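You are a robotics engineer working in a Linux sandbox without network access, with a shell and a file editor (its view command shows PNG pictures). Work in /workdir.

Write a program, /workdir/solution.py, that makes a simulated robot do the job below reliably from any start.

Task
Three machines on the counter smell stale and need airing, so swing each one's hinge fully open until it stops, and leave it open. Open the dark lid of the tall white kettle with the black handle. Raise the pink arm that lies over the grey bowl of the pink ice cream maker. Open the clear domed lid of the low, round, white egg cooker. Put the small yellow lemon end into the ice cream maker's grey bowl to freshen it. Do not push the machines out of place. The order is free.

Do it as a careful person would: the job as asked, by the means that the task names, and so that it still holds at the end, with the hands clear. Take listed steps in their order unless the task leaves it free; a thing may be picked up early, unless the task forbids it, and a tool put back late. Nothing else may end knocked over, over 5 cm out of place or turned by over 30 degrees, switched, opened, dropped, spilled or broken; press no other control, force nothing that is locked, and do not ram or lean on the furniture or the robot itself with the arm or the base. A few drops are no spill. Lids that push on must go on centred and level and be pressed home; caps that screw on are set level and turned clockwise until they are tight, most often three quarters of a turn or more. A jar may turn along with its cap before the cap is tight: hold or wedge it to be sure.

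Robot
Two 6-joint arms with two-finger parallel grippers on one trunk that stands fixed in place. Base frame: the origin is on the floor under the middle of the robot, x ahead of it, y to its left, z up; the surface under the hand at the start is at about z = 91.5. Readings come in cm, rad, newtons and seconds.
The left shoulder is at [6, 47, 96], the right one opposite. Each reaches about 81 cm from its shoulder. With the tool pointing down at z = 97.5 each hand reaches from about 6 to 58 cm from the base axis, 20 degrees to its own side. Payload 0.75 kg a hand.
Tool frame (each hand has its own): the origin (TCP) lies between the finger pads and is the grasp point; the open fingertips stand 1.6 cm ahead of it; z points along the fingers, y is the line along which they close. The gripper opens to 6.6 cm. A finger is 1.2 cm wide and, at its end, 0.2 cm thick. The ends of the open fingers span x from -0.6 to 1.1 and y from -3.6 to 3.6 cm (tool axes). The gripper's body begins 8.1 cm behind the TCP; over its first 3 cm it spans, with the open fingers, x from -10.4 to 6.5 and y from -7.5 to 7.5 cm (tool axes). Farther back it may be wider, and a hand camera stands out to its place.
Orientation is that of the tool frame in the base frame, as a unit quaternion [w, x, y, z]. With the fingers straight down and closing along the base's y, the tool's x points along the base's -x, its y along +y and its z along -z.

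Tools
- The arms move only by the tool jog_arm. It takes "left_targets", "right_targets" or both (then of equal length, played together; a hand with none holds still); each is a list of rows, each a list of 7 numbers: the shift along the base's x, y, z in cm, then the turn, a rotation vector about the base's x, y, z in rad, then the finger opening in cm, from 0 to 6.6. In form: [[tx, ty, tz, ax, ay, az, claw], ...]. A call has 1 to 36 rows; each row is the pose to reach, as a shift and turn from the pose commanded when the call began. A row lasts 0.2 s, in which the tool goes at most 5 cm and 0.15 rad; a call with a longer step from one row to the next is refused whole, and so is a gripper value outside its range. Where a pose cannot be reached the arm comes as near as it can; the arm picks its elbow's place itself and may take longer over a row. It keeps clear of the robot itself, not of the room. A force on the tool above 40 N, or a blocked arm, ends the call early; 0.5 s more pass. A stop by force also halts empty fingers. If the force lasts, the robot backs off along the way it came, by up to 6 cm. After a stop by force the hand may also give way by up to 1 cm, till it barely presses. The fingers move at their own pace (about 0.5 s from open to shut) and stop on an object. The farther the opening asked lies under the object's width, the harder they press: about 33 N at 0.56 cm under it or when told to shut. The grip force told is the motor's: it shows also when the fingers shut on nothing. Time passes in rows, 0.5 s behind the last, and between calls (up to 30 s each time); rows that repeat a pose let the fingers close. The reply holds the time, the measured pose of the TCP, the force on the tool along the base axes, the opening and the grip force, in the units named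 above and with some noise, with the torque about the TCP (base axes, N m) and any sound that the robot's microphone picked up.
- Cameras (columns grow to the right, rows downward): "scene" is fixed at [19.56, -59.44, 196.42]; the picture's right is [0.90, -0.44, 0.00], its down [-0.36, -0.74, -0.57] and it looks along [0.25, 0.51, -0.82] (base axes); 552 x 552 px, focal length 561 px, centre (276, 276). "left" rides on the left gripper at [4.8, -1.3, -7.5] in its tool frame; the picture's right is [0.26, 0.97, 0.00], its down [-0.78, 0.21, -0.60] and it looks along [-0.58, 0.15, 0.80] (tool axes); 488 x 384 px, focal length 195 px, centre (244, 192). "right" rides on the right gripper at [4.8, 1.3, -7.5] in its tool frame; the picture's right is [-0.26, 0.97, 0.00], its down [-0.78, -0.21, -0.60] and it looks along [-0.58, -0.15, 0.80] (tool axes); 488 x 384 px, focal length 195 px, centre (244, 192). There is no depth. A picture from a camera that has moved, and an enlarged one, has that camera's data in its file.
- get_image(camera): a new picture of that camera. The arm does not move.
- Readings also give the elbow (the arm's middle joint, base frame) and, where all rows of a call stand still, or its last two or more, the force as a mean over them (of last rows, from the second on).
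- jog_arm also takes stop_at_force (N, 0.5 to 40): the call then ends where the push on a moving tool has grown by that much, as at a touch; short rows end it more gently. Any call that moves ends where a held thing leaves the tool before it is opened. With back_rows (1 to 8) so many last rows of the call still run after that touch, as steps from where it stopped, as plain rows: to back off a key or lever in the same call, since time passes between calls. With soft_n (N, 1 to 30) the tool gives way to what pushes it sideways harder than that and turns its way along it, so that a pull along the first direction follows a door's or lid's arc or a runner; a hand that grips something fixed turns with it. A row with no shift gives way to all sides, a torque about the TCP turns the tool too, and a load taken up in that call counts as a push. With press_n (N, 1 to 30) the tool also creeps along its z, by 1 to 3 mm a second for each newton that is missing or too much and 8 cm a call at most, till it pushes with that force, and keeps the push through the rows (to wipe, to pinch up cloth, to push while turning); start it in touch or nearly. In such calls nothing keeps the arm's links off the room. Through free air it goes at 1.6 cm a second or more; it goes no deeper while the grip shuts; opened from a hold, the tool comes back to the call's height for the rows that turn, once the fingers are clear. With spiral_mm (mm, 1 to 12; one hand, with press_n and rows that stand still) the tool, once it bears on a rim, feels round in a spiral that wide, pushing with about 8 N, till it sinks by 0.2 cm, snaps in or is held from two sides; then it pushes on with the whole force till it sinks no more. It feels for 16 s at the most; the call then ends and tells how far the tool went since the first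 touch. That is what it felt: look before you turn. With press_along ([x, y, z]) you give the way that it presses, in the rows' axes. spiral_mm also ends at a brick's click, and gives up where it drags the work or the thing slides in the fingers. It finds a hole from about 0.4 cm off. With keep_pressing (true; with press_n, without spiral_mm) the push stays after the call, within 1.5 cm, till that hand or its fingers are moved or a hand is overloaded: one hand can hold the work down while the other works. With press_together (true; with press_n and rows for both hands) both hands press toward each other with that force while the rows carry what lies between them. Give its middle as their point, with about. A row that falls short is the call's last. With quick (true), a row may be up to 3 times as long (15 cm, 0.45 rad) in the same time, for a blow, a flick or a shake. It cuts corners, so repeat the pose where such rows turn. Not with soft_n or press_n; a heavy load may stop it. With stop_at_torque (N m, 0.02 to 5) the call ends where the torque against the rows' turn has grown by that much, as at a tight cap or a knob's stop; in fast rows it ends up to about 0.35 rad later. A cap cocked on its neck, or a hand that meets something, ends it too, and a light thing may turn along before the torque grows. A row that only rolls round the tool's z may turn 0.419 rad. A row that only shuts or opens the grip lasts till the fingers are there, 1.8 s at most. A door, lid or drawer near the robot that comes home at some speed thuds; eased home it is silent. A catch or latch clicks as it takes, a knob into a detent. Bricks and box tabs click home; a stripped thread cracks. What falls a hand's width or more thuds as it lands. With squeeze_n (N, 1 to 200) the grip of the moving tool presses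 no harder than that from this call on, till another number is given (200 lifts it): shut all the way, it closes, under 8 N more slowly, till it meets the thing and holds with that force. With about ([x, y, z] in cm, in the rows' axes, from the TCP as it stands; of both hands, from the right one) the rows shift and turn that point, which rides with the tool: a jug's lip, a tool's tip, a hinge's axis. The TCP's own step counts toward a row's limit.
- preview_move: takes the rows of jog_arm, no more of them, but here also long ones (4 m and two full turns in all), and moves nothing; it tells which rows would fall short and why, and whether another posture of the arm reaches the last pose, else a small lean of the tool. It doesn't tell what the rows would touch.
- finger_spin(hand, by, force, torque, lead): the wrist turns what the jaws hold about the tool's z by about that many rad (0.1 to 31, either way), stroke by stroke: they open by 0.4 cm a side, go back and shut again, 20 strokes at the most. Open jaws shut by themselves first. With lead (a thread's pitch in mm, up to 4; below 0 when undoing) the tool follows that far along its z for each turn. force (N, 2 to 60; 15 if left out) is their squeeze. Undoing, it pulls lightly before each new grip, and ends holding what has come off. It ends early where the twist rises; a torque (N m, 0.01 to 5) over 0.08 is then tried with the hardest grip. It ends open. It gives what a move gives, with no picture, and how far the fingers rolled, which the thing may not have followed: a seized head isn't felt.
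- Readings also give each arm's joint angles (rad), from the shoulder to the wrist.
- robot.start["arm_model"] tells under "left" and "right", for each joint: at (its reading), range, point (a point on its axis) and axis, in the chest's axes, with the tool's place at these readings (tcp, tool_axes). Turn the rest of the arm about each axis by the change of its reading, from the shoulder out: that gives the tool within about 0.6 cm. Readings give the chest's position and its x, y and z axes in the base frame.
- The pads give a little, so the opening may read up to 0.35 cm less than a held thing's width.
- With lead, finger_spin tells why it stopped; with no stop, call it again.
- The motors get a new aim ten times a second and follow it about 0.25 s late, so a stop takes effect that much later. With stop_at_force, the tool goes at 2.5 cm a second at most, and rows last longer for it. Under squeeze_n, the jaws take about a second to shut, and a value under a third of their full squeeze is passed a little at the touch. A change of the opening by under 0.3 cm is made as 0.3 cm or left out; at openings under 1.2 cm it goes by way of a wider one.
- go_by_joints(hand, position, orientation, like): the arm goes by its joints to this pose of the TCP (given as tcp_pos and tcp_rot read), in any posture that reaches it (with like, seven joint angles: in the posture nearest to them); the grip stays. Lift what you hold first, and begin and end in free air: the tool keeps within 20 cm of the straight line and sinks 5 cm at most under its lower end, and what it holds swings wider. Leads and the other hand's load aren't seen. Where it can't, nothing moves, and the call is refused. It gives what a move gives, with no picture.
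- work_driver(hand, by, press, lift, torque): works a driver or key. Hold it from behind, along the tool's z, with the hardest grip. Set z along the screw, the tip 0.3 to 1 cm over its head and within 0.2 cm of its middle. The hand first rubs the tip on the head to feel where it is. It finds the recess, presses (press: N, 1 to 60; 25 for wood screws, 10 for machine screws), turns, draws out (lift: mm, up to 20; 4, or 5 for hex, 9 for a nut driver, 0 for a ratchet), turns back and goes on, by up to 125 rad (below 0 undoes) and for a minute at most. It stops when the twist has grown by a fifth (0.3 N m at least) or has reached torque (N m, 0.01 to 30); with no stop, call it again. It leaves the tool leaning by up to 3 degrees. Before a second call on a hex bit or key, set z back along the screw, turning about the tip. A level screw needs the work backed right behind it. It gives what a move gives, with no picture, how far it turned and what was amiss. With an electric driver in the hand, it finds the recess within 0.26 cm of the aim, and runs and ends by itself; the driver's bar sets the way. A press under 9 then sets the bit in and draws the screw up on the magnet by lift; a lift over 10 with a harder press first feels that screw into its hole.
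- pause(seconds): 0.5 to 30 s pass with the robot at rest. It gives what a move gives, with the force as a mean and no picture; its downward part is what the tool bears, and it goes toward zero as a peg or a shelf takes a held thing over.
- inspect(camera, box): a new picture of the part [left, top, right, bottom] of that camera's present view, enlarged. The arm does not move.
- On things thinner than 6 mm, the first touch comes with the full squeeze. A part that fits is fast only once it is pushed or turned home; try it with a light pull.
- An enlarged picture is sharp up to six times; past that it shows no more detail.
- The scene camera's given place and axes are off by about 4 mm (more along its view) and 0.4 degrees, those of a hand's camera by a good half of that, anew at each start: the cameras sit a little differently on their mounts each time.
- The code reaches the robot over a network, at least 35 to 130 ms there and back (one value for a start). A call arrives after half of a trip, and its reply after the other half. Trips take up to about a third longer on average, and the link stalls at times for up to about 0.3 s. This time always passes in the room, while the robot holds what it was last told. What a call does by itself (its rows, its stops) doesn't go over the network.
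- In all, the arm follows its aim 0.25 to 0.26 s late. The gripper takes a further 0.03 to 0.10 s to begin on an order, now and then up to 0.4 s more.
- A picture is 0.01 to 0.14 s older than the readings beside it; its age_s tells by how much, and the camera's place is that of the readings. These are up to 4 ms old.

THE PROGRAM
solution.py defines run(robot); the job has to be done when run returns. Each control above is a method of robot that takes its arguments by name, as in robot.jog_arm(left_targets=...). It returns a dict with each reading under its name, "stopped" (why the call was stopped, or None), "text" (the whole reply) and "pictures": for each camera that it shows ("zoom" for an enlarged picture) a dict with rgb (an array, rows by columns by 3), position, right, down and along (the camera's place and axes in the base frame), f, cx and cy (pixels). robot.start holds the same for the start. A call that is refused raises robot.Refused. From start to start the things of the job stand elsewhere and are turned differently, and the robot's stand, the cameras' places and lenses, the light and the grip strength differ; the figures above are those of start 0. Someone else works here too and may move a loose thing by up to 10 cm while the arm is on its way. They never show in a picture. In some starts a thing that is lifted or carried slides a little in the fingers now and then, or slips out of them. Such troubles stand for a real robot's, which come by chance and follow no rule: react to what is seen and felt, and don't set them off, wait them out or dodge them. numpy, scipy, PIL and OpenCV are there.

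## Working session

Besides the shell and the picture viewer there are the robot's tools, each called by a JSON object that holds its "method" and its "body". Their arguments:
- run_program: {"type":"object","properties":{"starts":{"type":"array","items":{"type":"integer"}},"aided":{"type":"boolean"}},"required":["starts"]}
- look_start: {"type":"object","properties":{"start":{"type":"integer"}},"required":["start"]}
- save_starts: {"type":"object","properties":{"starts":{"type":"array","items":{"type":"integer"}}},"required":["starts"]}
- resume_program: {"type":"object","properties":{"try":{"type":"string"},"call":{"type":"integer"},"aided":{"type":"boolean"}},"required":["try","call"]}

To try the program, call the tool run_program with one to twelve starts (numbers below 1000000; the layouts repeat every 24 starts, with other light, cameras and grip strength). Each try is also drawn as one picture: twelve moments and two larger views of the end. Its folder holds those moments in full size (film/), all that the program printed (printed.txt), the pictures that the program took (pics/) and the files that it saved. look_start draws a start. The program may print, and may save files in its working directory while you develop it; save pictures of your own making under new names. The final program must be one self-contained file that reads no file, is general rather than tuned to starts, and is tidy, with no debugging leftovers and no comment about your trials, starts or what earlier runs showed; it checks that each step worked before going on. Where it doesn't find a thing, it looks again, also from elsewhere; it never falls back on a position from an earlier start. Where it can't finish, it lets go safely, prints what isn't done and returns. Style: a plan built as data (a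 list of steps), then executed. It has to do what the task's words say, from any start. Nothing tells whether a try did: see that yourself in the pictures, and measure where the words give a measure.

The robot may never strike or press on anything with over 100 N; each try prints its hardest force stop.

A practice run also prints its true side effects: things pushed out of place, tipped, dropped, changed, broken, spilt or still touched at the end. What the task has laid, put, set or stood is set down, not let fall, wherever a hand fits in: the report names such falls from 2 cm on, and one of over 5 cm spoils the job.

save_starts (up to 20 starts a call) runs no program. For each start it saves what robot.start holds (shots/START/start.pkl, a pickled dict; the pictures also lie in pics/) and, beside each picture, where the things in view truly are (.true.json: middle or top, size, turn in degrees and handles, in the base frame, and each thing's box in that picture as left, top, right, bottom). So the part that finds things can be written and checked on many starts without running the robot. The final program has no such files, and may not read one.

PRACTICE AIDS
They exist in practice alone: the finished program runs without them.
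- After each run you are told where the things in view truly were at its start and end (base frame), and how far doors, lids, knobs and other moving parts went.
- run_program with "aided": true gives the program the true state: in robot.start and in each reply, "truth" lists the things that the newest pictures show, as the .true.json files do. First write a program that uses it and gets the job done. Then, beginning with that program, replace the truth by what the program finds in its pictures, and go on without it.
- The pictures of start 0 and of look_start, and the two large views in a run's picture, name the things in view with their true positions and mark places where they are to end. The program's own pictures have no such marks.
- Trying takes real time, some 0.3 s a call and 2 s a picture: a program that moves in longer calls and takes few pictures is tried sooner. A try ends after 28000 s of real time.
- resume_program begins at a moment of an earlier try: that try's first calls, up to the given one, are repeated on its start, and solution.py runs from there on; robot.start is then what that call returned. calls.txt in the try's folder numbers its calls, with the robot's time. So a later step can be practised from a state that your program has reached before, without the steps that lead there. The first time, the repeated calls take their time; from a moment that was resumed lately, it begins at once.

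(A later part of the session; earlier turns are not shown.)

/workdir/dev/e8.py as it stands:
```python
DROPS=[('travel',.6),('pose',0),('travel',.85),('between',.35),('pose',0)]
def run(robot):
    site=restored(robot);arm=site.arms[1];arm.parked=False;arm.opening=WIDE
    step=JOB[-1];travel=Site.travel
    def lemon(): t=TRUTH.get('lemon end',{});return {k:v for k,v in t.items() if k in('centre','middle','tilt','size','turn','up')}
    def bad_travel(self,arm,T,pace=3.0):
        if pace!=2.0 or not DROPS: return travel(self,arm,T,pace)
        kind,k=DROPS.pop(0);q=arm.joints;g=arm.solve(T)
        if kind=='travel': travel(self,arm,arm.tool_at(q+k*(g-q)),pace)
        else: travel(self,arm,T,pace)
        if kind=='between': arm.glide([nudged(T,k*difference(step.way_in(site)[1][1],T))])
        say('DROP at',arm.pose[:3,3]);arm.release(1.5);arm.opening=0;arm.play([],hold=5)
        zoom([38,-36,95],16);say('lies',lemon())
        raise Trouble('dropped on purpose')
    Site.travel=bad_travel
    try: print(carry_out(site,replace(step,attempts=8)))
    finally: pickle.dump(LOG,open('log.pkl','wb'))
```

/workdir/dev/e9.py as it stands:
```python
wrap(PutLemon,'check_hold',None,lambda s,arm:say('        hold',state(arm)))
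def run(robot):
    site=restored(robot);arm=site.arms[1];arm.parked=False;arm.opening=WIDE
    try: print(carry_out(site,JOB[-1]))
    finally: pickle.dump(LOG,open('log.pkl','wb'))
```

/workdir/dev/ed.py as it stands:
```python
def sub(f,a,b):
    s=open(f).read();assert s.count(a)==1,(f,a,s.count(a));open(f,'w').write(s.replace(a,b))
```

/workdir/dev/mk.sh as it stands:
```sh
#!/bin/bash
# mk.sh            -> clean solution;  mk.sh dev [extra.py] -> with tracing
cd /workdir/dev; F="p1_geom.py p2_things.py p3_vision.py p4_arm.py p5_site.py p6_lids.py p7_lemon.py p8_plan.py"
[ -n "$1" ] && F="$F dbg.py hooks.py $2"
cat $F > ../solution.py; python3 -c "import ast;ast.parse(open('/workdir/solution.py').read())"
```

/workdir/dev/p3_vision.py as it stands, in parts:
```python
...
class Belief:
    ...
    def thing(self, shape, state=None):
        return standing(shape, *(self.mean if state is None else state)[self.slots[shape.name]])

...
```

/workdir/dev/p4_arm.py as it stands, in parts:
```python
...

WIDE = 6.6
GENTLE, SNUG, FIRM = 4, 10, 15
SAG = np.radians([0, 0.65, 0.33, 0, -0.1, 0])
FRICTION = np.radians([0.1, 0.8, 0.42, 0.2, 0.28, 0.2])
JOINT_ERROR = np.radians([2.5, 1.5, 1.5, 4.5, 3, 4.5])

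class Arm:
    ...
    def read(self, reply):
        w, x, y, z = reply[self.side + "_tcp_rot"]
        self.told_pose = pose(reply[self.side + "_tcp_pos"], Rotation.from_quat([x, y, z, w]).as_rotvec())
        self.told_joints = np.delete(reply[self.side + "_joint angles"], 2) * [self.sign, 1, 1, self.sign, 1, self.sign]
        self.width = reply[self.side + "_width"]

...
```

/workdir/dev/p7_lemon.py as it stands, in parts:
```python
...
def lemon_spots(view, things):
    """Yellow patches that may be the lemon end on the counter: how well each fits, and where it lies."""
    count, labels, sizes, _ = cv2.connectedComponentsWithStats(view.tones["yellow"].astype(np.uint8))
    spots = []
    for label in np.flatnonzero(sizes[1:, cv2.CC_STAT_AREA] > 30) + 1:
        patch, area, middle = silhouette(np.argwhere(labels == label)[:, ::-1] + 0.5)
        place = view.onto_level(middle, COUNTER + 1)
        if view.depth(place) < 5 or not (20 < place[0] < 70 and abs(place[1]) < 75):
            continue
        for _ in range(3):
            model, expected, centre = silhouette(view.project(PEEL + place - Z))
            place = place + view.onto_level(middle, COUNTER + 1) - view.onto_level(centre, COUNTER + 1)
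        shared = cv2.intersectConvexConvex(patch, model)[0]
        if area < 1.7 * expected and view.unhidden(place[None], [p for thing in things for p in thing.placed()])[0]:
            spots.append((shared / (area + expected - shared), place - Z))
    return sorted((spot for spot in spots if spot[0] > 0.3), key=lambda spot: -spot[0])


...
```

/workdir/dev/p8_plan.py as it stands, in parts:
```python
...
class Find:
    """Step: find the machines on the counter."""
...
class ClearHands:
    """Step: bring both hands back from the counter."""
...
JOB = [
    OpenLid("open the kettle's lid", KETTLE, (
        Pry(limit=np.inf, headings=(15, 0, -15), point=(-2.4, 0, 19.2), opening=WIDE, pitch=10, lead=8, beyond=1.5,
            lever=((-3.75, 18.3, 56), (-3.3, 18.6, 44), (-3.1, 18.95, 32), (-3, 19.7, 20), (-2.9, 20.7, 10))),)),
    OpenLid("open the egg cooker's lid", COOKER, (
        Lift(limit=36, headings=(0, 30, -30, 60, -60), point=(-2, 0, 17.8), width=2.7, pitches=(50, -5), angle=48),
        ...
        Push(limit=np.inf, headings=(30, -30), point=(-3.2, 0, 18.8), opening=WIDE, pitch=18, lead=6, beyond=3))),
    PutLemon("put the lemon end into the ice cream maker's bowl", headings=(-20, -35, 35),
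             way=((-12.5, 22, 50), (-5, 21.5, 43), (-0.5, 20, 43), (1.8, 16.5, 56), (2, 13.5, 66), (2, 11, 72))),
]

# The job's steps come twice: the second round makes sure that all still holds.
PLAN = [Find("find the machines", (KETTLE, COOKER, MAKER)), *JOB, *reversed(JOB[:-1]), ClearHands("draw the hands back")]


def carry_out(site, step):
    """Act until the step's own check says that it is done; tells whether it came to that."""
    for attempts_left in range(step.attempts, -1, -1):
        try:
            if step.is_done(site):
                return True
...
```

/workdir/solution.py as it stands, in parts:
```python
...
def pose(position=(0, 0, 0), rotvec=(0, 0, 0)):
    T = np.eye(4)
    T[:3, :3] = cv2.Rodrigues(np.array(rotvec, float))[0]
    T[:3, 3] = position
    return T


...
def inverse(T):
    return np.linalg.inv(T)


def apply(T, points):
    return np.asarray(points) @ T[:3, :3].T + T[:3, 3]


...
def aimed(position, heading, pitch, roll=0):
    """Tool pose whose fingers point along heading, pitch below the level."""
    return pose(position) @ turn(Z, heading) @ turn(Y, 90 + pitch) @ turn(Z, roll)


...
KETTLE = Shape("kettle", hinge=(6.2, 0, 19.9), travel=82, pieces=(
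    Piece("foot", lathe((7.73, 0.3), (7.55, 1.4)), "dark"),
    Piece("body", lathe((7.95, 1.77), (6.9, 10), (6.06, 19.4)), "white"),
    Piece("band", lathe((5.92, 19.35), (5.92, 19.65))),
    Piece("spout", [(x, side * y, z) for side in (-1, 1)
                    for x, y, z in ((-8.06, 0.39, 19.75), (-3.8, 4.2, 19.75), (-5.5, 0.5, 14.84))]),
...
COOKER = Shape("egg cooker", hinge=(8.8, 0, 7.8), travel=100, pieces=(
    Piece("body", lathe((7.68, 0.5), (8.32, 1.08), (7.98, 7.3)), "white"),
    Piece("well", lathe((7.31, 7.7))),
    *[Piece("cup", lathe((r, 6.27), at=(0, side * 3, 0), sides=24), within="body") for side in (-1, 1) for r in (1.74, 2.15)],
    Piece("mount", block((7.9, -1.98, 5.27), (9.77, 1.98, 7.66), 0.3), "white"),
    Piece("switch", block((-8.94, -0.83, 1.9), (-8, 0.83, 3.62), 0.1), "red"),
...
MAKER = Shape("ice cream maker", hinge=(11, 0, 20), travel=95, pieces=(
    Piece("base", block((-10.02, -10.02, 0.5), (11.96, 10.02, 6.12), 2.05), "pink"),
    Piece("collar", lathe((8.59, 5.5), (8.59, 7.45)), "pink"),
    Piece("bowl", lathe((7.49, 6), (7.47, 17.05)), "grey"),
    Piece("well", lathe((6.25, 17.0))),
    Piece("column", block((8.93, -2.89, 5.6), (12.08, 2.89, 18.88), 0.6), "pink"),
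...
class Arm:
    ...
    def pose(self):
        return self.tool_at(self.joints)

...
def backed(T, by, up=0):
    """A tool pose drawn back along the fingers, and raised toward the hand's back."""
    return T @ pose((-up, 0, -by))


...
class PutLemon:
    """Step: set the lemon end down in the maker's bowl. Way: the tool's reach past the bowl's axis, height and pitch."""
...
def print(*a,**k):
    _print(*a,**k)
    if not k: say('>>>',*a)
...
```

{"method": "run_program", "body": {"starts": [17,18,19,20,22,23], "aided": true}}

```text
start 17: the program ran to its end; ended at 265 s after 106 calls; force stops 0; side effects: none; picture: runs/021_start17/film.png
truly, at the start (base frame, cm): kettle lid middle [42.3, 12.2, 111.4], turned to -0.0 degrees (shut 0.0, open 82.0); ice cream maker arm middle [57.5, -38.0, 112.1], turned to -0.0 degrees (shut 0.0, open 95.0); egg cooker lid middle [41.9, -11.0, 104.7], turned to -0.0 degrees (shut 0.0, open 100.0); lemon end middle [38.1, -24.6, 92.6], turned -74.0 degrees; freezer bowl middle [52.1, -38.0, 103.0], turned -90.0 degrees; brown egg middle [32.0, -52.1, 94.1], turned 57.0 degrees; brown egg middle [38.4, -52.1, 94.1], turned 57.0 degrees; brown egg middle [32.0, -57.3, 94.1], turned 57.0 degrees; carrot end middle [36.0, 37.5, 93.5], turned 90.0 degrees; ice cream maker switch middle [43.6, -43.2, 94.9], turned to -0.0 degrees (shut 0.0, open 18.0); brown egg middle [38.4, -57.3, 94.1], turned 57.0 degrees; scrap dish middle [36.0, 35.5, 93.3], turned 90.0 degrees; egg tray middle [35.5, -57.0, 92.6], turned 90.0 degrees; brown egg middle [32.0, -62.5, 94.1], turned 57.0 degrees; ice cream dasher middle [54.0, -38.0, 103.5], turned to 0.0 degrees (shut 0.0, open 360.0); brown egg middle [38.4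, -62.5, 94.1], turned 57.0 degrees
truly, at the end (base frame, cm): kettle lid middle [42.4, 6.9, 117.1], turned to 82.0 degrees (shut 0.0, open 82.0); ice cream maker arm middle [66.3, -38.0, 118.9], turned to 95.0 degrees (shut 0.0, open 95.0); egg cooker lid middle [57.6, -10.8, 107.1], turned to 100.0 degrees (shut 0.0, open 100.0); lemon end middle [56.6, -39.0, 100.0], turned 10.0 degrees; freezer bowl middle [52.1, -38.0, 103.0], turned -90.0 degrees; brown egg middle [32.0, -52.1, 94.1], turned 57.0 degrees; brown egg middle [32.0, -57.3, 94.1], turned 57.0 degrees; carrot end middle [36.0, 37.5, 93.5], turned 90.0 degrees; brown egg middle [38.4, -52.1, 94.1], turned 57.0 degrees; brown egg middle [32.0, -62.5, 94.1], turned 57.0 degrees; scrap dish middle [36.0, 35.5, 93.3], turned 90.0 degrees; egg tray middle [35.5, -57.0, 92.6], turned 90.0 degrees; brown egg middle [38.4, -57.3, 94.1], turned 57.0 degrees; ice cream maker switch middle [43.6, -43.2, 94.9], turned to -0.0 degrees (shut 0.0, open 18.0); brown egg middle [38.4, -62.5, 94.1], turned 57.0 degrees; dishwasher tablet middle [50.5, 36.2, 92.9], turned 110.0 degrees
truly, parts that move: kettle lid turns from 0 (shut) to 82 (open) degrees: -0 at the start, -0 to 82 on the way, 82 at the end; ice cream maker arm turns from 0 (shut) to 95 (open) degrees: -0 at the start, -0 to 95 on the way, 95 at the end; egg cooker lid turns from 0 (shut) to 100 (open) degrees: -0 at the start, -0 to 100 on the way, 100 at the end; ice cream maker switch turns from 0 (shut) to 18 (open) degrees: -0 at the start, -0 to -0 on the way, -0 at the end; ice cream dasher turns from 0 (shut) to 360 (open) degrees: 0 at the start, 0 to 0 on the way, 0 at the end; popcorn popper hood turns from 0 (shut) to 95 (open) degrees: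 -0 at the start, -0 to -0 on the way, -0 at the end; popcorn popper switch turns from 0 (shut) to 18 (open) degrees: -0 at the start, -0 to -0 on the way, -0 at the end; kettle switch turns from 0 (shut) to 14 (open) degrees: -0 at the start, -0 to -0 on the way, 0 at the end
Done: find the machines
Done: open the kettle's lid
Done: open the egg cooker's lid
Done: raise the ice cream maker's arm
Done: put the lemon end into the ice cream maker's bowl
Done: draw the hands back

start 18: the program ran to its end; ended at 258 s after 105 calls; force stops 0; side effects: none; picture: runs/021_start18/film.png
truly, at the start (base frame, cm): kettle lid middle [42.3, 12.2, 111.4], turned to -0.0 degrees (shut 0.0, open 82.0); ice cream maker arm middle [57.5, -38.0, 112.1], turned to -0.0 degrees (shut 0.0, open 95.0); egg cooker lid middle [41.9, -11.0, 104.7], turned to -0.0 degrees (shut 0.0, open 100.0); lemon end middle [38.6, -33.8, 92.6], turned 49.0 degrees; freezer bowl middle [52.1, -38.0, 103.0], turned -90.0 degrees; brown egg middle [32.0, -52.1, 94.1], turned 57.0 degrees; brown egg middle [38.4, -52.1, 94.1], turned 57.0 degrees; brown egg middle [32.0, -57.3, 94.1], turned 57.0 degrees; carrot end middle [36.0, 37.5, 93.5], turned 90.0 degrees; ice cream maker switch middle [43.6, -43.2, 94.9], turned to -0.0 degrees (shut 0.0, open 18.0); brown egg middle [38.4, -57.3, 94.1], turned 57.0 degrees; egg tray middle [35.5, -57.0, 92.6], turned 90.0 degrees; scrap dish middle [36.0, 35.5, 93.3], turned 90.0 degrees; brown egg middle [32.0, -62.5, 94.1], turned 57.0 degrees; brown egg middle [38.4, -62.5, 94.1], turned 57.0 degrees; ice cream dasher middle [54.0, -38.0, 103.5], turned to 0.0 degrees (shut 0.0, open 360.0)
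truly, at the end (base frame, cm): kettle lid middle [42.3, 7.2, 117.1], turned to 81.8 degrees (shut 0.0, open 82.0); ice cream maker arm middle [66.3, -38.0, 118.9], turned to 95.0 degrees (shut 0.0, open 95.0); egg cooker lid middle [57.7, -11.1, 107.1], turned to 100.0 degrees (shut 0.0, open 100.0); lemon end middle [56.3, -39.1, 100.0], turned 44.0 degrees; freezer bowl middle [52.1, -38.0, 103.0], turned -90.0 degrees; brown egg middle [32.0, -52.1, 94.1], turned 57.0 degrees; brown egg middle [32.0, -57.3, 94.1], turned 57.0 degrees; brown egg middle [38.4, -52.1, 94.1], turned 57.0 degrees; carrot end middle [36.0, 37.5, 93.5], turned 90.0 degrees; brown egg middle [32.0, -62.5, 94.1], turned 57.0 degrees; egg tray middle [35.5, -57.0, 92.6], turned 90.0 degrees; brown egg middle [38.4, -57.3, 94.1], turned 57.0 degrees; scrap dish middle [36.0, 35.5, 93.3], turned 90.0 degrees; ice cream maker switch middle [43.6, -43.2, 94.9], turned to -0.0 degrees (shut 0.0, open 18.0); brown egg middle [38.4, -62.5, 94.1], turned 57.0 degrees; dishwasher tablet middle [50.5, 36.2, 92.9], turned 110.0 degrees
truly, parts that move: kettle lid turns from 0 (shut) to 82 (open) degrees: -0 at the start, -0 to 82 on the way, 81.8 at the end; ice cream maker arm turns from 0 (shut) to 95 (open) degrees: -0 at the start, -0 to 95 on the way, 95 at the end; egg cooker lid turns from 0 (shut) to 100 (open) degrees: -0 at the start, -0 to 100 on the way, 100 at the end; ice cream maker switch turns from 0 (shut) to 18 (open) degrees: -0 at the start, -0 to -0 on the way, -0 at the end; ice cream dasher turns from 0 (shut) to 360 (open) degrees: 0 at the start, 0 to 0 on the way, -0 at the end; popcorn popper hood turns from 0 (shut) to 95 (open) degrees: -0 at the start, -0 to -0 on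 the way, -0 at the end; popcorn popper switch turns from 0 (shut) to 18 (open) degrees: -0 at the start, -0 to -0 on the way, -0 at the end; kettle switch turns from 0 (shut) to 14 (open) degrees: -0 at the start, -0 to -0 on the way, 0 at the end
Done: find the machines
Done: open the kettle's lid
Done: open the egg cooker's lid
Done: raise the ice cream maker's arm
Done: put the lemon end into the ice cream maker's bowl
Done: draw the hands back

start 19: the program ran to its end; ended at 308 s after 131 calls; force stops 0; side effects: none; picture: runs/021_start19/film.png
truly, at the start (base frame, cm): kettle lid middle [42.3, 12.2, 111.4], turned to -0.0 degrees (shut 0.0, open 82.0); ice cream maker arm middle [57.5, -38.0, 112.1], turned to -0.0 degrees (shut 0.0, open 95.0); egg cooker lid middle [41.9, -11.0, 104.7], turned to -0.0 degrees (shut 0.0, open 100.0); lemon end middle [34.2, -38.3, 92.6], turned -157.0 degrees; freezer bowl middle [52.1, -38.0, 103.0], turned -90.0 degrees; brown egg middle [32.0, -52.1, 94.1], turned 57.0 degrees; brown egg middle [38.4, -52.1, 94.1], turned 57.0 degrees; brown egg middle [32.0, -57.3, 94.1], turned 57.0 degrees; ice cream maker switch middle [43.6, -43.2, 94.9], turned to -0.0 degrees (shut 0.0, open 18.0); carrot end middle [36.0, 37.5, 93.5], turned 90.0 degrees; brown egg middle [38.4, -57.3, 94.1], turned 57.0 degrees; egg tray middle [35.5, -57.0, 92.6], turned 90.0 degrees; scrap dish middle [36.0, 35.5, 93.3], turned 90.0 degrees; brown egg middle [32.0, -62.5, 94.1], turned 57.0 degrees; ice cream dasher middle [54.0, -38.0, 103.5], turned to 0.0 degrees (shut 0.0, open 360.0); brown egg middle [38.4, -62.5, 94.1], turned 57.0 degrees
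truly, at the end (base frame, cm): kettle lid middle [42.3, 7.1, 117.1], turned to 82.0 degrees (shut 0.0, open 82.0); ice cream maker arm middle [66.3, -38.0, 118.9], turned to 95.0 degrees (shut 0.0, open 95.0); egg cooker lid middle [57.6, -10.7, 107.1], turned to 100.0 degrees (shut 0.0, open 100.0); lemon end middle [56.2, -38.8, 100.0], turned -166.0 degrees; freezer bowl middle [52.1, -38.0, 103.0], turned -90.0 degrees; brown egg middle [32.0, -52.1, 94.1], turned 57.0 degrees; brown egg middle [32.0, -57.3, 94.1], turned 57.0 degrees; brown egg middle [38.4, -52.1, 94.1], turned 57.0 degrees; carrot end middle [36.0, 37.5, 93.5], turned 90.0 degrees; brown egg middle [32.0, -62.5, 94.1], turned 57.0 degrees; egg tray middle [35.5, -57.0, 92.6], turned 90.0 degrees; brown egg middle [38.4, -57.3, 94.1], turned 57.0 degrees; scrap dish middle [36.0, 35.5, 93.3], turned 90.0 degrees; ice cream maker switch middle [43.6, -43.2, 94.9], turned to -0.0 degrees (shut 0.0, open 18.0); brown egg middle [38.4, -62.5, 94.1], turned 57.0 degrees; dishwasher tablet middle [50.5, 36.2, 92.9], turned 110.0 degrees
truly, parts that move: kettle lid turns from 0 (shut) to 82 (open) degrees: -0 at the start, -0 to 82 on the way, 82 at the end; ice cream maker arm turns from 0 (shut) to 95 (open) degrees: -0 at the start, -0 to 95 on the way, 95 at the end; egg cooker lid turns from 0 (shut) to 100 (open) degrees: -0 at the start, -0 to 100 on the way, 100 at the end; ice cream maker switch turns from 0 (shut) to 18 (open) degrees: -0 at the start, -0 to -0 on the way, -0 at the end; ice cream dasher turns from 0 (shut) to 360 (open) degrees: 0 at the start, 0 to 0 on the way, 0 at the end; popcorn popper hood turns from 0 (shut) to 95 (open) degrees: -0 at the start, -0 to -0 on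 the way, -0 at the end; popcorn popper switch turns from 0 (shut) to 18 (open) degrees: -0 at the start, -0 to -0 on the way, -0 at the end; kettle switch turns from 0 (shut) to 14 (open) degrees: -0 at the start, -0 to -0 on the way, 0 at the end
Trying to put the lemon end into the ice cream maker's bowl: the right arm was stopped: stopped in row 8 (right hand): the held thing left the tool; the commanded pose is now the measured one
Done: find the machines
Done: open the kettle's lid
Done: open the egg cooker's lid
Done: raise the ice cream maker's arm
Done: put the lemon end into the ice cream maker's bowl
Done: draw the hands back

start 20: the program ran to its end; ended at 271 s after 105 calls; force stops 0; side effects: none; picture: runs/021_start20/film.png
truly, at the start (base frame, cm): kettle lid middle [42.3, 12.2, 111.4], turned to -0.0 degrees (shut 0.0, open 82.0); ice cream maker arm middle [57.5, -38.0, 112.1], turned to -0.0 degrees (shut 0.0, open 95.0); egg cooker lid middle [41.9, -11.0, 104.7], turned to -0.0 degrees (shut 0.0, open 100.0); lemon end middle [39.5, -23.5, 92.6], turned -150.0 degrees; freezer bowl middle [52.1, -38.0, 103.0], turned -90.0 degrees; brown egg middle [32.0, -52.1, 94.1], turned 57.0 degrees; brown egg middle [38.4, -52.1, 94.1], turned 57.0 degrees; brown egg middle [32.0, -57.3, 94.1], turned 57.0 degrees; carrot end middle [36.0, 37.5, 93.5], turned 90.0 degrees; brown egg middle [38.4, -57.3, 94.1], turned 57.0 degrees; ice cream maker switch middle [43.6, -43.2, 94.9], turned to -0.0 degrees (shut 0.0, open 18.0); egg tray middle [35.5, -57.0, 92.6], turned 90.0 degrees; brown egg middle [32.0, -62.5, 94.1], turned 57.0 degrees; scrap dish middle [36.0, 35.5, 93.3], turned 90.0 degrees; brown egg middle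 [38.4, -62.5, 94.1], turned 57.0 degrees; ice cream dasher middle [54.0, -38.0, 103.5], turned to 0.0 degrees (shut 0.0, open 360.0)
truly, at the end (base frame, cm): kettle lid middle [42.3, 7.1, 117.1], turned to 82.0 degrees (shut 0.0, open 82.0); ice cream maker arm middle [66.3, -38.0, 118.9], turned to 95.0 degrees (shut 0.0, open 95.0); egg cooker lid middle [57.7, -10.9, 107.1], turned to 100.0 degrees (shut 0.0, open 100.0); lemon end middle [56.4, -38.8, 100.0], turned -55.0 degrees; freezer bowl middle [52.1, -38.0, 103.0], turned -90.0 degrees; brown egg middle [32.0, -52.1, 94.1], turned 57.0 degrees; brown egg middle [32.0, -57.3, 94.1], turned 57.0 degrees; carrot end middle [36.0, 37.5, 93.5], turned 90.0 degrees; brown egg middle [38.4, -52.1, 94.1], turned 57.0 degrees; scrap dish middle [36.0, 35.5, 93.3], turned 90.0 degrees; brown egg middle [32.0, -62.5, 94.1], turned 57.0 degrees; egg tray middle [35.5, -57.0, 92.6], turned 90.0 degrees; brown egg middle [38.4, -57.3, 94.1], turned 57.0 degrees; ice cream maker switch middle [43.6, -43.2, 94.9], turned to -0.0 degrees (shut 0.0, open 18.0); brown egg middle [38.4, -62.5, 94.1], turned 57.0 degrees; dishwasher tablet middle [50.5, 36.2, 92.9], turned 110.0 degrees
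truly, parts that move: kettle lid turns from 0 (shut) to 82 (open) degrees: -0 at the start, -0 to 82 on the way, 82 at the end; ice cream maker arm turns from 0 (shut) to 95 (open) degrees: -0 at the start, -0 to 95 on the way, 95 at the end; egg cooker lid turns from 0 (shut) to 100 (open) degrees: -0 at the start, -0 to 100 on the way, 100 at the end; ice cream maker switch turns from 0 (shut) to 18 (open) degrees: -0 at the start, -0 to -0 on the way, -0 at the end; ice cream dasher turns from 0 (shut) to 360 (open) degrees: 0 at the start, 0 to 0 on the way, -0 at the end; popcorn popper hood turns from 0 (shut) to 95 (open) degrees: -0 at the start, -0 to -0 on the way, -0 at the end; popcorn popper switch turns from 0 (shut) to 18 (open) degrees: -0 at the start, -0 to -0 on the way, -0 at the end; kettle switch turns from 0 (shut) to 14 (open) degrees: -0 at the start, -0 to -0 on the way, 0 at the end
Done: find the machines
Done: open the kettle's lid
Done: open the egg cooker's lid
Done: raise the ice cream maker's arm
Done: put the lemon end into the ice cream maker's bowl
Done: draw the hands back

start 22: the program ran to its end; ended at 257 s after 103 calls; force stops 0; side effects: none; picture: runs/021_start22/film.png
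truly, at the start (base frame, cm): kettle lid middle [42.3, 12.2, 111.4], turned to -0.0 degrees (shut 0.0, open 82.0); ice cream maker arm middle [57.5, -38.0, 112.1], turned to -0.0 degrees (shut 0.0, open 95.0); egg cooker lid middle [41.9, -11.0, 104.7], turned to -0.0 degrees (shut 0.0, open 100.0); lemon end middle [34.2, -35.7, 92.6], turned -17.0 degrees; freezer bowl middle [52.1, -38.0, 103.0], turned -90.0 degrees; brown egg middle [32.0, -52.1, 94.1], turned 57.0 degrees; brown egg middle [38.4, -52.1, 94.1], turned 57.0 degrees; brown egg middle [32.0, -57.3, 94.1], turned 57.0 degrees; carrot end middle [36.0, 37.5, 93.5], turned 90.0 degrees; ice cream maker switch middle [43.6, -43.2, 94.9], turned to -0.0 degrees (shut 0.0, open 18.0); brown egg middle [38.4, -57.3, 94.1], turned 57.0 degrees; egg tray middle [35.5, -57.0, 92.6], turned 90.0 degrees; scrap dish middle [36.0, 35.5, 93.3], turned 90.0 degrees; brown egg middle [32.0, -62.5, 94.1], turned 57.0 degrees; brown egg middle [38.4, -62.5, 94.1], turned 57.0 degrees; ice cream dasher middle [54.0, -38.0, 103.5], turned to 0.0 degrees (shut 0.0, open 360.0)
truly, at the end (base frame, cm): kettle lid middle [42.4, 7.0, 117.1], turned to 81.9 degrees (shut 0.0, open 82.0); ice cream maker arm middle [66.3, -38.0, 118.9], turned to 95.0 degrees (shut 0.0, open 95.0); egg cooker lid middle [57.8, -11.3, 107.1], turned to 100.0 degrees (shut 0.0, open 100.0); lemon end middle [56.1, -38.6, 100.0], turned -51.0 degrees; freezer bowl middle [52.1, -38.0, 103.0], turned -90.0 degrees; brown egg middle [32.0, -52.1, 94.1], turned 57.0 degrees; brown egg middle [32.0, -57.3, 94.1], turned 57.0 degrees; carrot end middle [36.0, 37.5, 93.5], turned 90.0 degrees; brown egg middle [38.4, -52.1, 94.1], turned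 57.0 degrees; brown egg middle [32.0, -62.5, 94.1], turned 57.0 degrees; scrap dish middle [36.0, 35.5, 93.3], turned 90.0 degrees; egg tray middle [35.5, -57.0, 92.6], turned 90.0 degrees; brown egg middle [38.4, -57.3, 94.1], turned 57.0 degrees; ice cream maker switch middle [43.6, -43.2, 94.9], turned to -0.0 degrees (shut 0.0, open 18.0); brown egg middle [38.4, -62.5, 94.1], turned 57.0 degrees; dishwasher tablet middle [50.5, 36.2, 92.9], turned 110.0 degrees
truly, parts that move: kettle lid turns from 0 (shut) to 82 (open) degrees: -0 at the start, -0 to 82 on the way, 81.9 at the end; ice cream maker arm turns from 0 (shut) to 95 (open) degrees: -0 at the start, -0 to 95 on the way, 95 at the end; egg cooker lid turns from 0 (shut) to 100 (open) degrees: -0 at the start, -0 to 100 on the way, 100 at the end; ice cream maker switch turns from 0 (shut) to 18 (open) degrees: -0 at the start, -0 to -0 on the way, -0 at the end; ice cream dasher turns from 0 (shut) to 360 (open) degrees: 0 at the start, 0 to 0 on the way, 0 at the end; popcorn popper hood turns from 0 (shut) to 95 (open) degrees: -0 at the start, -0 to -0 on the way, -0 at the end; popcorn popper switch turns from 0 (shut) to 18 (open) degrees: -0 at the start, -0 to -0 on the way, -0 at the end; kettle switch turns from 0 (shut) to 14 (open) degrees: -0 at the start, -0 to -0 on the way, 0 at the end
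Done: find the machines
Done: open the kettle's lid
Done: open the egg cooker's lid
Done: raise the ice cream maker's arm
Done: put the lemon end into the ice cream maker's bowl
Done: draw the hands back

start 23: the program ran to its end; ended at 260 s after 104 calls; force stops 0; side effects: none; picture: runs/021_start23/film.png
truly, at the start (base frame, cm): kettle lid middle [42.3, 12.2, 111.4], turned to -0.0 degrees (shut 0.0, open 82.0); ice cream maker arm middle [57.5, -38.0, 112.1], turned to -0.0 degrees (shut 0.0, open 95.0); egg cooker lid middle [41.9, -11.0, 104.7], turned to -0.0 degrees (shut 0.0, open 100.0); lemon end middle [30.6, -37.0, 92.6], turned 34.0 degrees; freezer bowl middle [52.1, -38.0, 103.0], turned -90.0 degrees; brown egg middle [32.0, -52.1, 94.1], turned 57.0 degrees; brown egg middle [38.4, -52.1, 94.1], turned 57.0 degrees; brown egg middle [32.0, -57.3, 94.1], turned 57.0 degrees; carrot end middle [36.0, 37.5, 93.5], turned 90.0 degrees; ice cream maker switch middle [43.6, -43.2, 94.9], turned to -0.0 degrees (shut 0.0, open 18.0); brown egg middle [38.4, -57.3, 94.1], turned 57.0 degrees; egg tray middle [35.5, -57.0, 92.6], turned 90.0 degrees; scrap dish middle [36.0, 35.5, 93.3], turned 90.0 degrees; brown egg middle [32.0, -62.5, 94.1], turned 57.0 degrees; brown egg middle [38.4, -62.5, 94.1], turned 57.0 degrees; ice cream dasher middle [54.0, -38.0, 103.5], turned to 0.0 degrees (shut 0.0, open 360.0)
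truly, at the end (base frame, cm): kettle lid middle [42.3, 7.0, 117.1], turned to 81.9 degrees (shut 0.0, open 82.0); ice cream maker arm middle [66.3, -38.0, 118.9], turned to 95.0 degrees (shut 0.0, open 95.0); egg cooker lid middle [57.7, -11.0, 107.1], turned to 100.0 degrees (shut 0.0, open 100.0); lemon end middle [55.9, -38.6, 100.0], turned 103.0 degrees; freezer bowl middle [52.1, -38.0, 103.0], turned -90.0 degrees; brown egg middle [32.0, -52.1, 94.1], turned 57.0 degrees; brown egg middle [32.0, -57.3, 94.1], turned 57.0 degrees; brown egg middle [38.4, -52.1, 94.1], turned 57.0 degrees; carrot end middle [36.0, 37.5, 93.5], turned 90.0 degrees; brown egg middle [32.0, -62.5, 94.1], turned 57.0 degrees; egg tray middle [35.5, -57.0, 92.6], turned 90.0 degrees; brown egg middle [38.4, -57.3, 94.1], turned 57.0 degrees; scrap dish middle [36.0, 35.5, 93.3], turned 90.0 degrees; ice cream maker switch middle [43.6, -43.2, 94.9], turned to -0.0 degrees (shut 0.0, open 18.0); brown egg middle [38.4, -62.5, 94.1], turned 57.0 degrees; dishwasher tablet middle [50.5, 36.2, 92.9], turned 110.0 degrees
truly, parts that move: kettle lid turns from 0 (shut) to 82 (open) degrees: -0 at the start, -0 to 82 on the way, 81.9 at the end; ice cream maker arm turns from 0 (shut) to 95 (open) degrees: -0 at the start, -0 to 95 on the way, 95 at the end; egg cooker lid turns from 0 (shut) to 100 (open) degrees: -0 at the start, -0 to 100 on the way, 100 at the end; ice cream maker switch turns from 0 (shut) to 18 (open) degrees: -0 at the start, -0 to -0 on the way, -0 at the end; ice cream dasher turns from 0 (shut) to 360 (open) degrees: 0 at the start, 0 to 0 on the way, 0 at the end; popcorn popper hood turns from 0 (shut) to 95 (open) degrees: -0 at the start, -0 to -0 on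 the way, -0 at the end; popcorn popper switch turns from 0 (shut) to 18 (open) degrees: -0 at the start, -0 to -0 on the way, -0 at the end; kettle switch turns from 0 (shut) to 14 (open) degrees: -0 at the start, -0 to -0 on the way, 0 at the end
Done: find the machines
Done: open the kettle's lid
Done: open the egg cooker's lid
Done: raise the ice cream maker's arm
Done: put the lemon end into the ice cream maker's bowl
Done: draw the hands back
```

```bash
cd /workdir/runs; grep -h "next" 021*/trace.txt | awk '{m=$6; n=$8; sub(/\)/,"",n); print $9, m-n}' | sort -k1,1 -k2,2n | awk '{a[$1]=a[$1]" "$2} END{for(k in a) print k, a[k]}'; grep -h "NOT SEEN" 021*/trace.txt | cut -c1-140; for r in 021*; do echo == $r; awk '/grasp/{f=1} f' $r/trace.txt | grep -E "grasp|grip|release|left the|hold|!" | cut -c1-130 | grep -v ">>>"; done
```

```text
kettle  13 16 16 18 18 19 42 44 52 57 60 68 70 71 79 79 81 87
egg  19 19 21 21 21 22 24 26 29 29 32 32 33 34 38 41 44 44 51 51 56 56 57 62
ice  66 66 67 71 71 71 73 74 74 76 76 78 80 81 85 87 90 92 95 97 100 100 113 116
  233 look 21 right NOT SEEN -inf
  185 look 16 right NOT SEEN -inf
  187 look 17 right NOT SEEN -inf
== 021_start17
      grasp (array([ 36.,  11., 101.,   0.,  68., -39.]), array([ 0.,  0., -1.]), 'room 2.4')
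        grip right [ 37.5  -23.51  92.97] err [-0.3   0.16  0.  ] w 3.74 8.7
        grip right [ 37.47 -23.48  92.97] err [-0.32  0.19  0.  ] w 3.78 4.0
        hold right [ 37.73 -23.61  93.83] err [-0.06  0.07  0.01] w 3.81
        hold right [ 37.73 -23.52 102.17] err [-0.07  0.16 -0.05] w 3.78
        hold right [ 49.05 -35.45 113.05] err [-0.03  0.05  0.01] w 3.78
        release right [ 55.71 -37.87 102.81] err [ 0.05 -0.1   0.31] w 3.78
== 021_start18
      grasp (array([  35.,   -8.,  129.,  -31.,   44., -110.]), array([ 0.45, -0.12, -0.88]), 'room 4.3')
        grip right [ 37.72 -33.57  93.08] err [0.05 0.08 0.06] w 3.71 9.8
        grip right [ 37.7  -33.63  93.06] err [0.03 0.02 0.05] w 3.74 5.4
        hold right [ 37.33 -33.55  93.83] err [-0.07  0.03  0.04] w 3.78
        hold right [ 33.57 -32.66 101.2 ] err [-0.02 -0.1  -0.02] w 3.78
        hold right [ 49.07 -36.29 113.03] err [-0.16  0.08  0.06] w 3.78
        release right [ 55.59 -38.81 102.88] err [-0.22 -0.02  0.38] w 3.74
== 021_start19
      grasp (array([ 35.,   3., 116., -23.,  79., -47.]), array([ 0.  , -0.47, -0.88]), 'room 3.2')
        grip right [ 33.94 -37.06  92.96] err [ 0.12 -0.05 -0.05] w 3.68 8.6
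        grip right [ 33.95 -37.1   92.98] err [ 0.13 -0.08 -0.03] w 3.68 3.1
        hold right [ 33.86 -36.96  93.72] err [ 0.04 -0.23 -0.08] w 3.71
    ! ['stopped in row 8 (right hand): the held thing left the tool; the commanded pose is now the measured one']
        grip right [ 33.88 -34.11  98.61] err [0. 0. 0.] w 0.0 0.0
      grasp (array([  21.,   -6.,  122.,    0.,   64., -144.]), array([-0.,  0., -1.]), 'room 3.1')
        grip right [ 33.79 -36.63  93.05] err [-0.04 -0.3   0.08] w 3.78 8.1
        grip right [ 33.79 -36.63  93.05] err [-0.04 -0.3   0.08] w 3.84 4.6
        hold right [ 33.84 -36.33  93.79] err [ 0.01 -0.   -0.03] w 3.81
        hold right [ 33.95 -36.24 102.16] err [ 0.12  0.09 -0.06] w 3.81
        hold right [ 49.11 -35.76 113.19] err [0.16 0.2  0.18] w 3.81
        release right [ 55.4  -38.48 102.82] err [-0.11 -0.11  0.32] w 3.81
== 021_start20
      grasp (array([ 32.,   6., 108.,   8.,  53., -32.]), array([ 0.12,  0.21, -0.97]), 'room 2.4')
        grip right [ 39.07 -23.33  93.23] err [-0.36  0.27  0.14] w 3.67 7.7
        grip right [ 39.13 -23.34  93.24] err [-0.3   0.25  0.15] w 3.74 5.8
        hold right [ 39.21 -23.75  93.53] err [-0.15 -0.03 -0.39] w 3.71
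        hold right [ 38.3  -25.5  101.89] err [-0.04 -0.02 -0.18] w 3.71
        hold right [ 49.59 -36.02 113.06] err [-0.05  0.01 -0.01] w 3.71
        release right [ 56.13 -38.23 102.39] err [-0.12  0.05 -0.11] w 3.71
== 021_start22
      grasp (array([  23.,   -6.,  122.,    0.,   64., -172.]), array([-0., -0., -1.]), 'room 2.8')
        grip right [ 33.62 -35.39  93.01] err [0.02 0.05 0.04] w 3.78 9.1
        grip right [ 33.63 -35.42  93.01] err [0.04 0.01 0.04] w 3.81 3.9
        hold right [ 33.6  -35.43  93.77] err [ 0.    0.01 -0.05] w 3.81
        hold right [ 33.69 -35.42 102.26] err [0.09 0.02 0.04] w 3.81
        hold right [ 48.76 -35.83 113.14] err [-0.02  0.03  0.18] w 3.81
        release right [ 55.29 -38.21 102.49] err [-0.06  0.06 -0.01] w 3.81
== 021_start23
      grasp (array([ 23., -13., 129.,  -0.,  64., -67.]), array([ 0., -0., -1.]), 'room 4.8')
        grip right [ 30.17 -37.16  93.03] err [ 0.02 -0.09  0.06] w 3.75 10.0
        grip right [ 30.17 -37.16  93.03] err [ 0.02 -0.09  0.06] w 3.75 5.1
        hold right [ 30.07 -37.26  93.88] err [-0.08 -0.18  0.06] w 3.8
        hold right [ 30.12 -37.23 102.29] err [-0.04 -0.15  0.07] w 3.8
        hold right [ 48.65 -36.48 112.99] err [-0.2   0.03 -0.04] w 3.8
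        release right [ 55.22 -38.79 102.42] err [-0.16  0.18 -0.08] w 3.8
```

View /workdir/runs/021_start19/film.png

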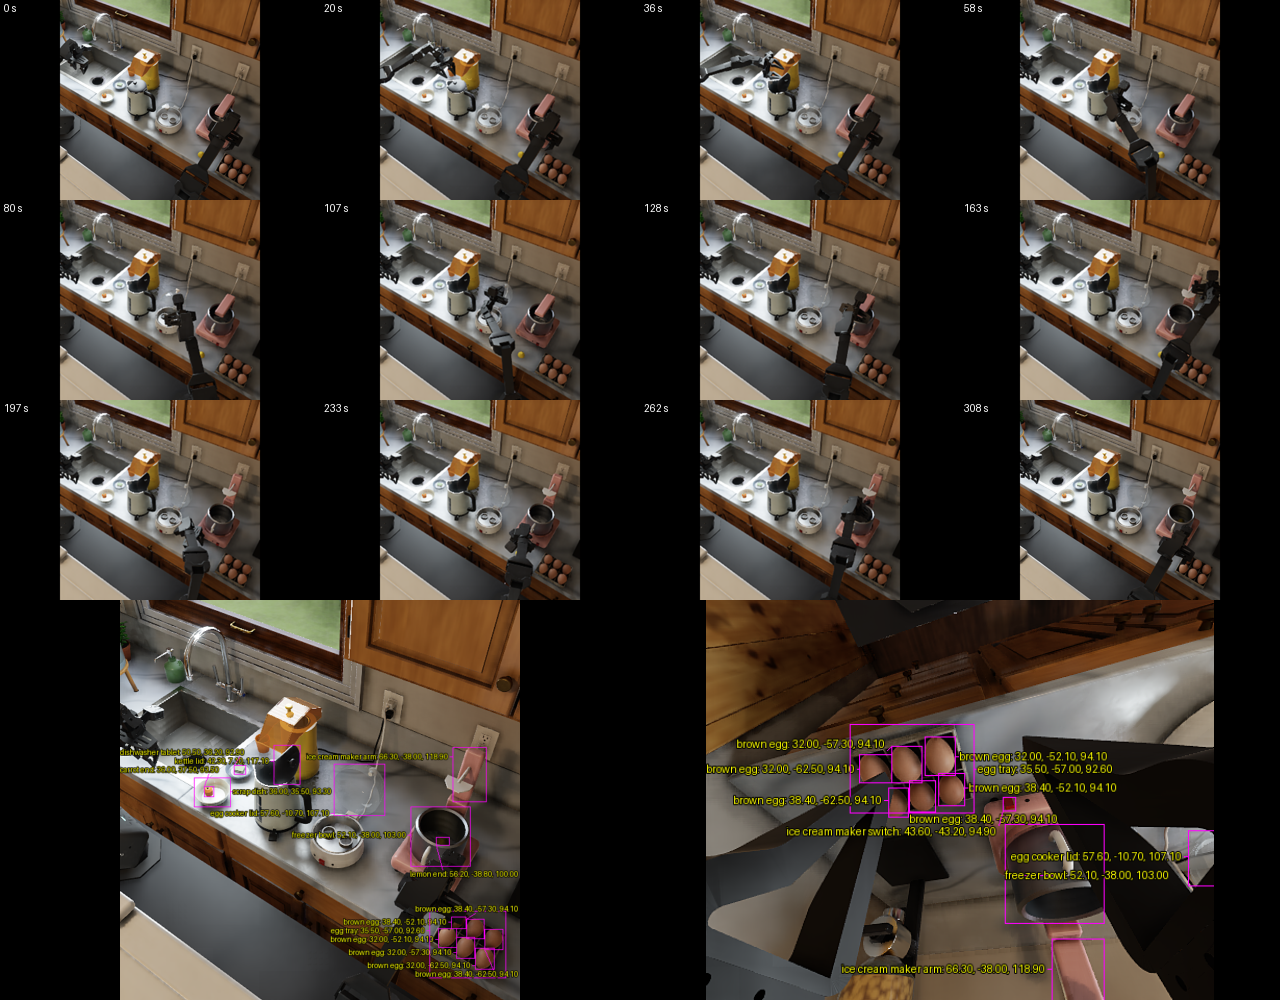

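```bash
cd /workdir/dev; python3 - <<'E'
from ed import sub
s=open('p1_geom.py').read()
open('p1_geom.py','w').write('''"""Air the kettle, the egg cooker and the ice cream maker, and put the lemon end into the maker's bowl.

The machines are found by laying the outlines of their shapes on the cameras' pictures. The same fit tells
each lid's angle and how far the arms truly are from their readings. PLAN, at the end, lists the steps;
each has its own check by sight and is tried again until that check is met.
"""
'''+s)
sub('p8_plan.py',"# The job's steps come twice: the second round makes sure that all still holds.\nPLAN = [Find(\"find the machines\", (KETTLE, COOKER, MAKER)), *JOB, *reversed(JOB[:-1]), ClearHands(\"draw the hands back\")]",
'''PLAN = [
    Find("find the machines", (KETTLE, COOKER, MAKER)),
    *LID_STEPS,
    PutLemon("put the lemon end into the ice cream maker's bowl", headings=(-20, -35, 35),
             way=((-12.5, 22, 50), (-5, 21.5, 43), (-0.5, 20, 43), (1.8, 16.5, 56), (2, 13.5, 66), (2, 11, 72))),
    *reversed(LID_STEPS),  # Once more, to make sure that all three still stand open.
    ClearHands("draw the hands back"),
]''')
sub('p8_plan.py','''    PutLemon("put the lemon end into the ice cream maker's bowl", headings=(-20, -35, 35),
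             way=((-12.5, 22, 50), (-5, 21.5, 43), (-0.5, 20, 43), (1.8, 16.5, 56), (2, 13.5, 66), (2, 11, 72))),
]

PLAN''',''']

PLAN''')
sub('p8_plan.py','JOB = [','LID_STEPS = [')
sub('p4_arm.py','''WIDE = 6.6
GENTLE, SNUG, FIRM = 4, 10, 15
SAG = np.radians([0, 0.65, 0.33, 0, -0.1, 0])
FRICTION = np.radians([0.1, 0.8, 0.42, 0.2, 0.28, 0.2])
JOINT_ERROR = np.radians([2.5, 1.5, 1.5, 4.5, 3, 4.5])''','''WIDE = 6.6                                                 # the fingers' full opening
GENTLE, SNUG, FIRM = 4, 10, 15                             # grips, in newtons
SAG = np.radians([0, 0.65, 0.33, 0, -0.1, 0])              # how far each joint gives to the arm's weight
FRICTION = np.radians([0.1, 0.8, 0.42, 0.2, 0.28, 0.2])    # how far it trails its aim
JOINT_ERROR = np.radians([2.5, 1.5, 1.5, 4.5, 3, 4.5])     # how far off its reading may be''')
E
sed -i 's/JOB\[-1\]/PLAN[4]/' e8.py e9.py
./mk.sh; cd ..; python3 -m pyflakes solution.py 2>&1 | head; awk 'length>120{print FILENAME":"NR": "length": "$0}' solution.py; wc solution.py; python3 - <<'E'
import ast,re,collections
s=open('/workdir/solution.py').read();t=ast.parse(s)
names=collections.Counter(re.findall(r'[A-Za-z_]\w*',s))
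for n in ast.walk(t):
    if isinstance(n,(ast.FunctionDef,ast.ClassDef)) and names[n.name]<2: print('unused',n.name)
    if isinstance(n,ast.Name) and isinstance(n.ctx,ast.Store) and names[n.id]<2: print('unused',n.id)
    if isinstance(n,ast.alias) and names[n.asname or n.name]<2: print('unused',n.name)
    if isinstance(n,ast.Attribute) and isinstance(n.ctx,ast.Store) and names[n.attr]<2: print('unused attr',n.attr)
    if isinstance(n,ast.FunctionDef):
        used={x.id for x in ast.walk(n) if isinstance(x,ast.Name) and isinstance(x.ctx,ast.Load)}
        for x in ast.walk(n):
            if isinstance(x,ast.Name) and isinstance(x.ctx,ast.Store) and x.id not in used and x.id!='_': print('local',n.name,x.id)
        for a in n.args.args:
            if a.arg not in used and a.arg!='self': print('arg',n.name,a.arg)
E
```

```text
python3.13: No module named pyflakes
solution.py:171: 126:     *[Piece("cup", lathe((r, 6.27), at=(0, side * 3, 0), sides=24), within="body") for side in (-1, 1) for r in (1.74, 2.15)],
solution.py:185: 129:     *bent_rod("handle", "white", 0.62, (-7.5, 15.66), (-10, 15.36), (-10.52, 14.2), (-10.33, 11.6), (-10, 11.06), (-7.5, 10.01)),
solution.py:464: 121:             parts.append((apply(inverse(thing.frame), points[~swings]), apply(inverse(thing.lid_frame), points[swings])))
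solution.py:988: 126:     return backed(aimed(place + Z * (0.12 + 0.6 * np.cos(np.radians(pitch))), heading, pitch, roll), 1.6) @ pose((-0.1, 0, 0))
solution.py:993: 121:     """Step: set the lemon end down in the maker's bowl. Way: the tool's reach past the bowl's axis, height and pitch."""
 1187  6541 55318 solution.py
local lemon_spots count
unused __getitem__
```

```bash
cd /workdir/dev; python3 - <<'E'
from ed import sub
sub('p2_things.py','''within="body") for side in (-1, 1) for r in (1.74, 2.15)],''','''within="body")
      for side in (-1, 1) for r in (1.74, 2.15)],''')
sub('p2_things.py','''"white", 0.62, (-7.5, 15.66),''','''"white", 0.62,
              (-7.5, 15.66),''')
sub('p3_vision.py','''parts.append((apply(inverse(thing.frame), points[~swings]), apply(inverse(thing.lid_frame), points[swings])))''','''parts.append((apply(inverse(thing.frame), points[~swings]),
                          apply(inverse(thing.lid_frame), points[swings])))''')
sub('p7_lemon.py','''    return backed(aimed(place + Z * (0.12 + 0.6 * np.cos(np.radians(pitch))), heading, pitch, roll), 1.6) @ pose((-0.1, 0, 0))''','''    tips = place + Z * (0.12 + 0.6 * np.cos(np.radians(pitch)))
    return backed(aimed(tips, heading, pitch, roll), 1.6, 0.1)''')
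sub('p7_lemon.py','''"""Step: set the lemon end down in the maker's bowl. Way: the tool's reach past the bowl's axis, height and pitch."""''','''"""Step: set the lemon end down in the maker's bowl. Way: the tool's reach past its axis, height and pitch."""''')
sub('p7_lemon.py','count, labels, sizes, _ =','_, labels, sizes, _ =')
E
./mk.sh; cd ..; awk 'length>120' solution.py; grep -nE "truth|open\(|pickle|print|debug|start [0-9]" solution.py; OMP_NUM_THREADS=1 python3 -c "import solution; print([s.goal for s in solution.PLAN])"; tail -45 solution.py; cp solution.py dev/final_v1.py
```

```text
1181:            print(f"Trying to {step.goal}: {trouble}")
1191:        print("Done:" if success else "NOT DONE:", goal)
['find the machines', "open the kettle's lid", "open the egg cooker's lid", "raise the ice cream maker's arm", "put the lemon end into the ice cream maker's bowl", "raise the ice cream maker's arm", "open the egg cooker's lid", "open the kettle's lid", 'draw the hands back']
        site.park()


LID_STEPS = [
    OpenLid("open the kettle's lid", KETTLE, (
        Pry(limit=np.inf, headings=(15, 0, -15), point=(-2.4, 0, 19.2), opening=WIDE, pitch=10, lead=8, beyond=1.5,
            lever=((-3.75, 18.3, 56), (-3.3, 18.6, 44), (-3.1, 18.95, 32), (-3, 19.7, 20), (-2.9, 20.7, 10))),)),
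    OpenLid("open the egg cooker's lid", COOKER, (
        Lift(limit=36, headings=(0, 30, -30, 60, -60), point=(-2, 0, 17.8), width=2.7, pitches=(50, -5), angle=48),
        Push(limit=np.inf, headings=(0, 15, -15), point=(-4.8, 0, 13.7), opening=0, pitch=-8, lead=32, beyond=2))),
    OpenLid("raise the ice cream maker's arm", MAKER, (
        Lift(limit=45, headings=(0,), point=(-3.4, 0, 20.8), width=5.3, pitches=(40, -25), angle=55),
        Push(limit=np.inf, headings=(30, -30), point=(-3.2, 0, 18.8), opening=WIDE, pitch=18, lead=6, beyond=3))),
]

PLAN = [
    Find("find the machines", (KETTLE, COOKER, MAKER)),
    *LID_STEPS,
    PutLemon("put the lemon end into the ice cream maker's bowl", headings=(-20, -35, 35),
             way=((-12.5, 22, 50), (-5, 21.5, 43), (-0.5, 20, 43), (1.8, 16.5, 56), (2, 13.5, 66), (2, 11, 72))),
    *reversed(LID_STEPS),  # Once more, to make sure that all three still stand open.
    ClearHands("draw the hands back"),
]


def carry_out(site, step):
    """Act until the step's own check says that it is done; tells whether it came to that."""
    for attempts_left in range(step.attempts, -1, -1):
        try:
            if step.is_done(site):
                return True
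            if attempts_left:
                step.act(site)
        except Trouble as trouble:
            print(f"Trying to {step.goal}: {trouble}")
            with suppress(Trouble):
                site.let_go()
    return False


def run(robot):
    site = Site(robot)
    done = {step.goal: carry_out(site, step) for step in PLAN}
    for goal, success in done.items():
        print("Done:" if success else "NOT DONE:", goal)
```

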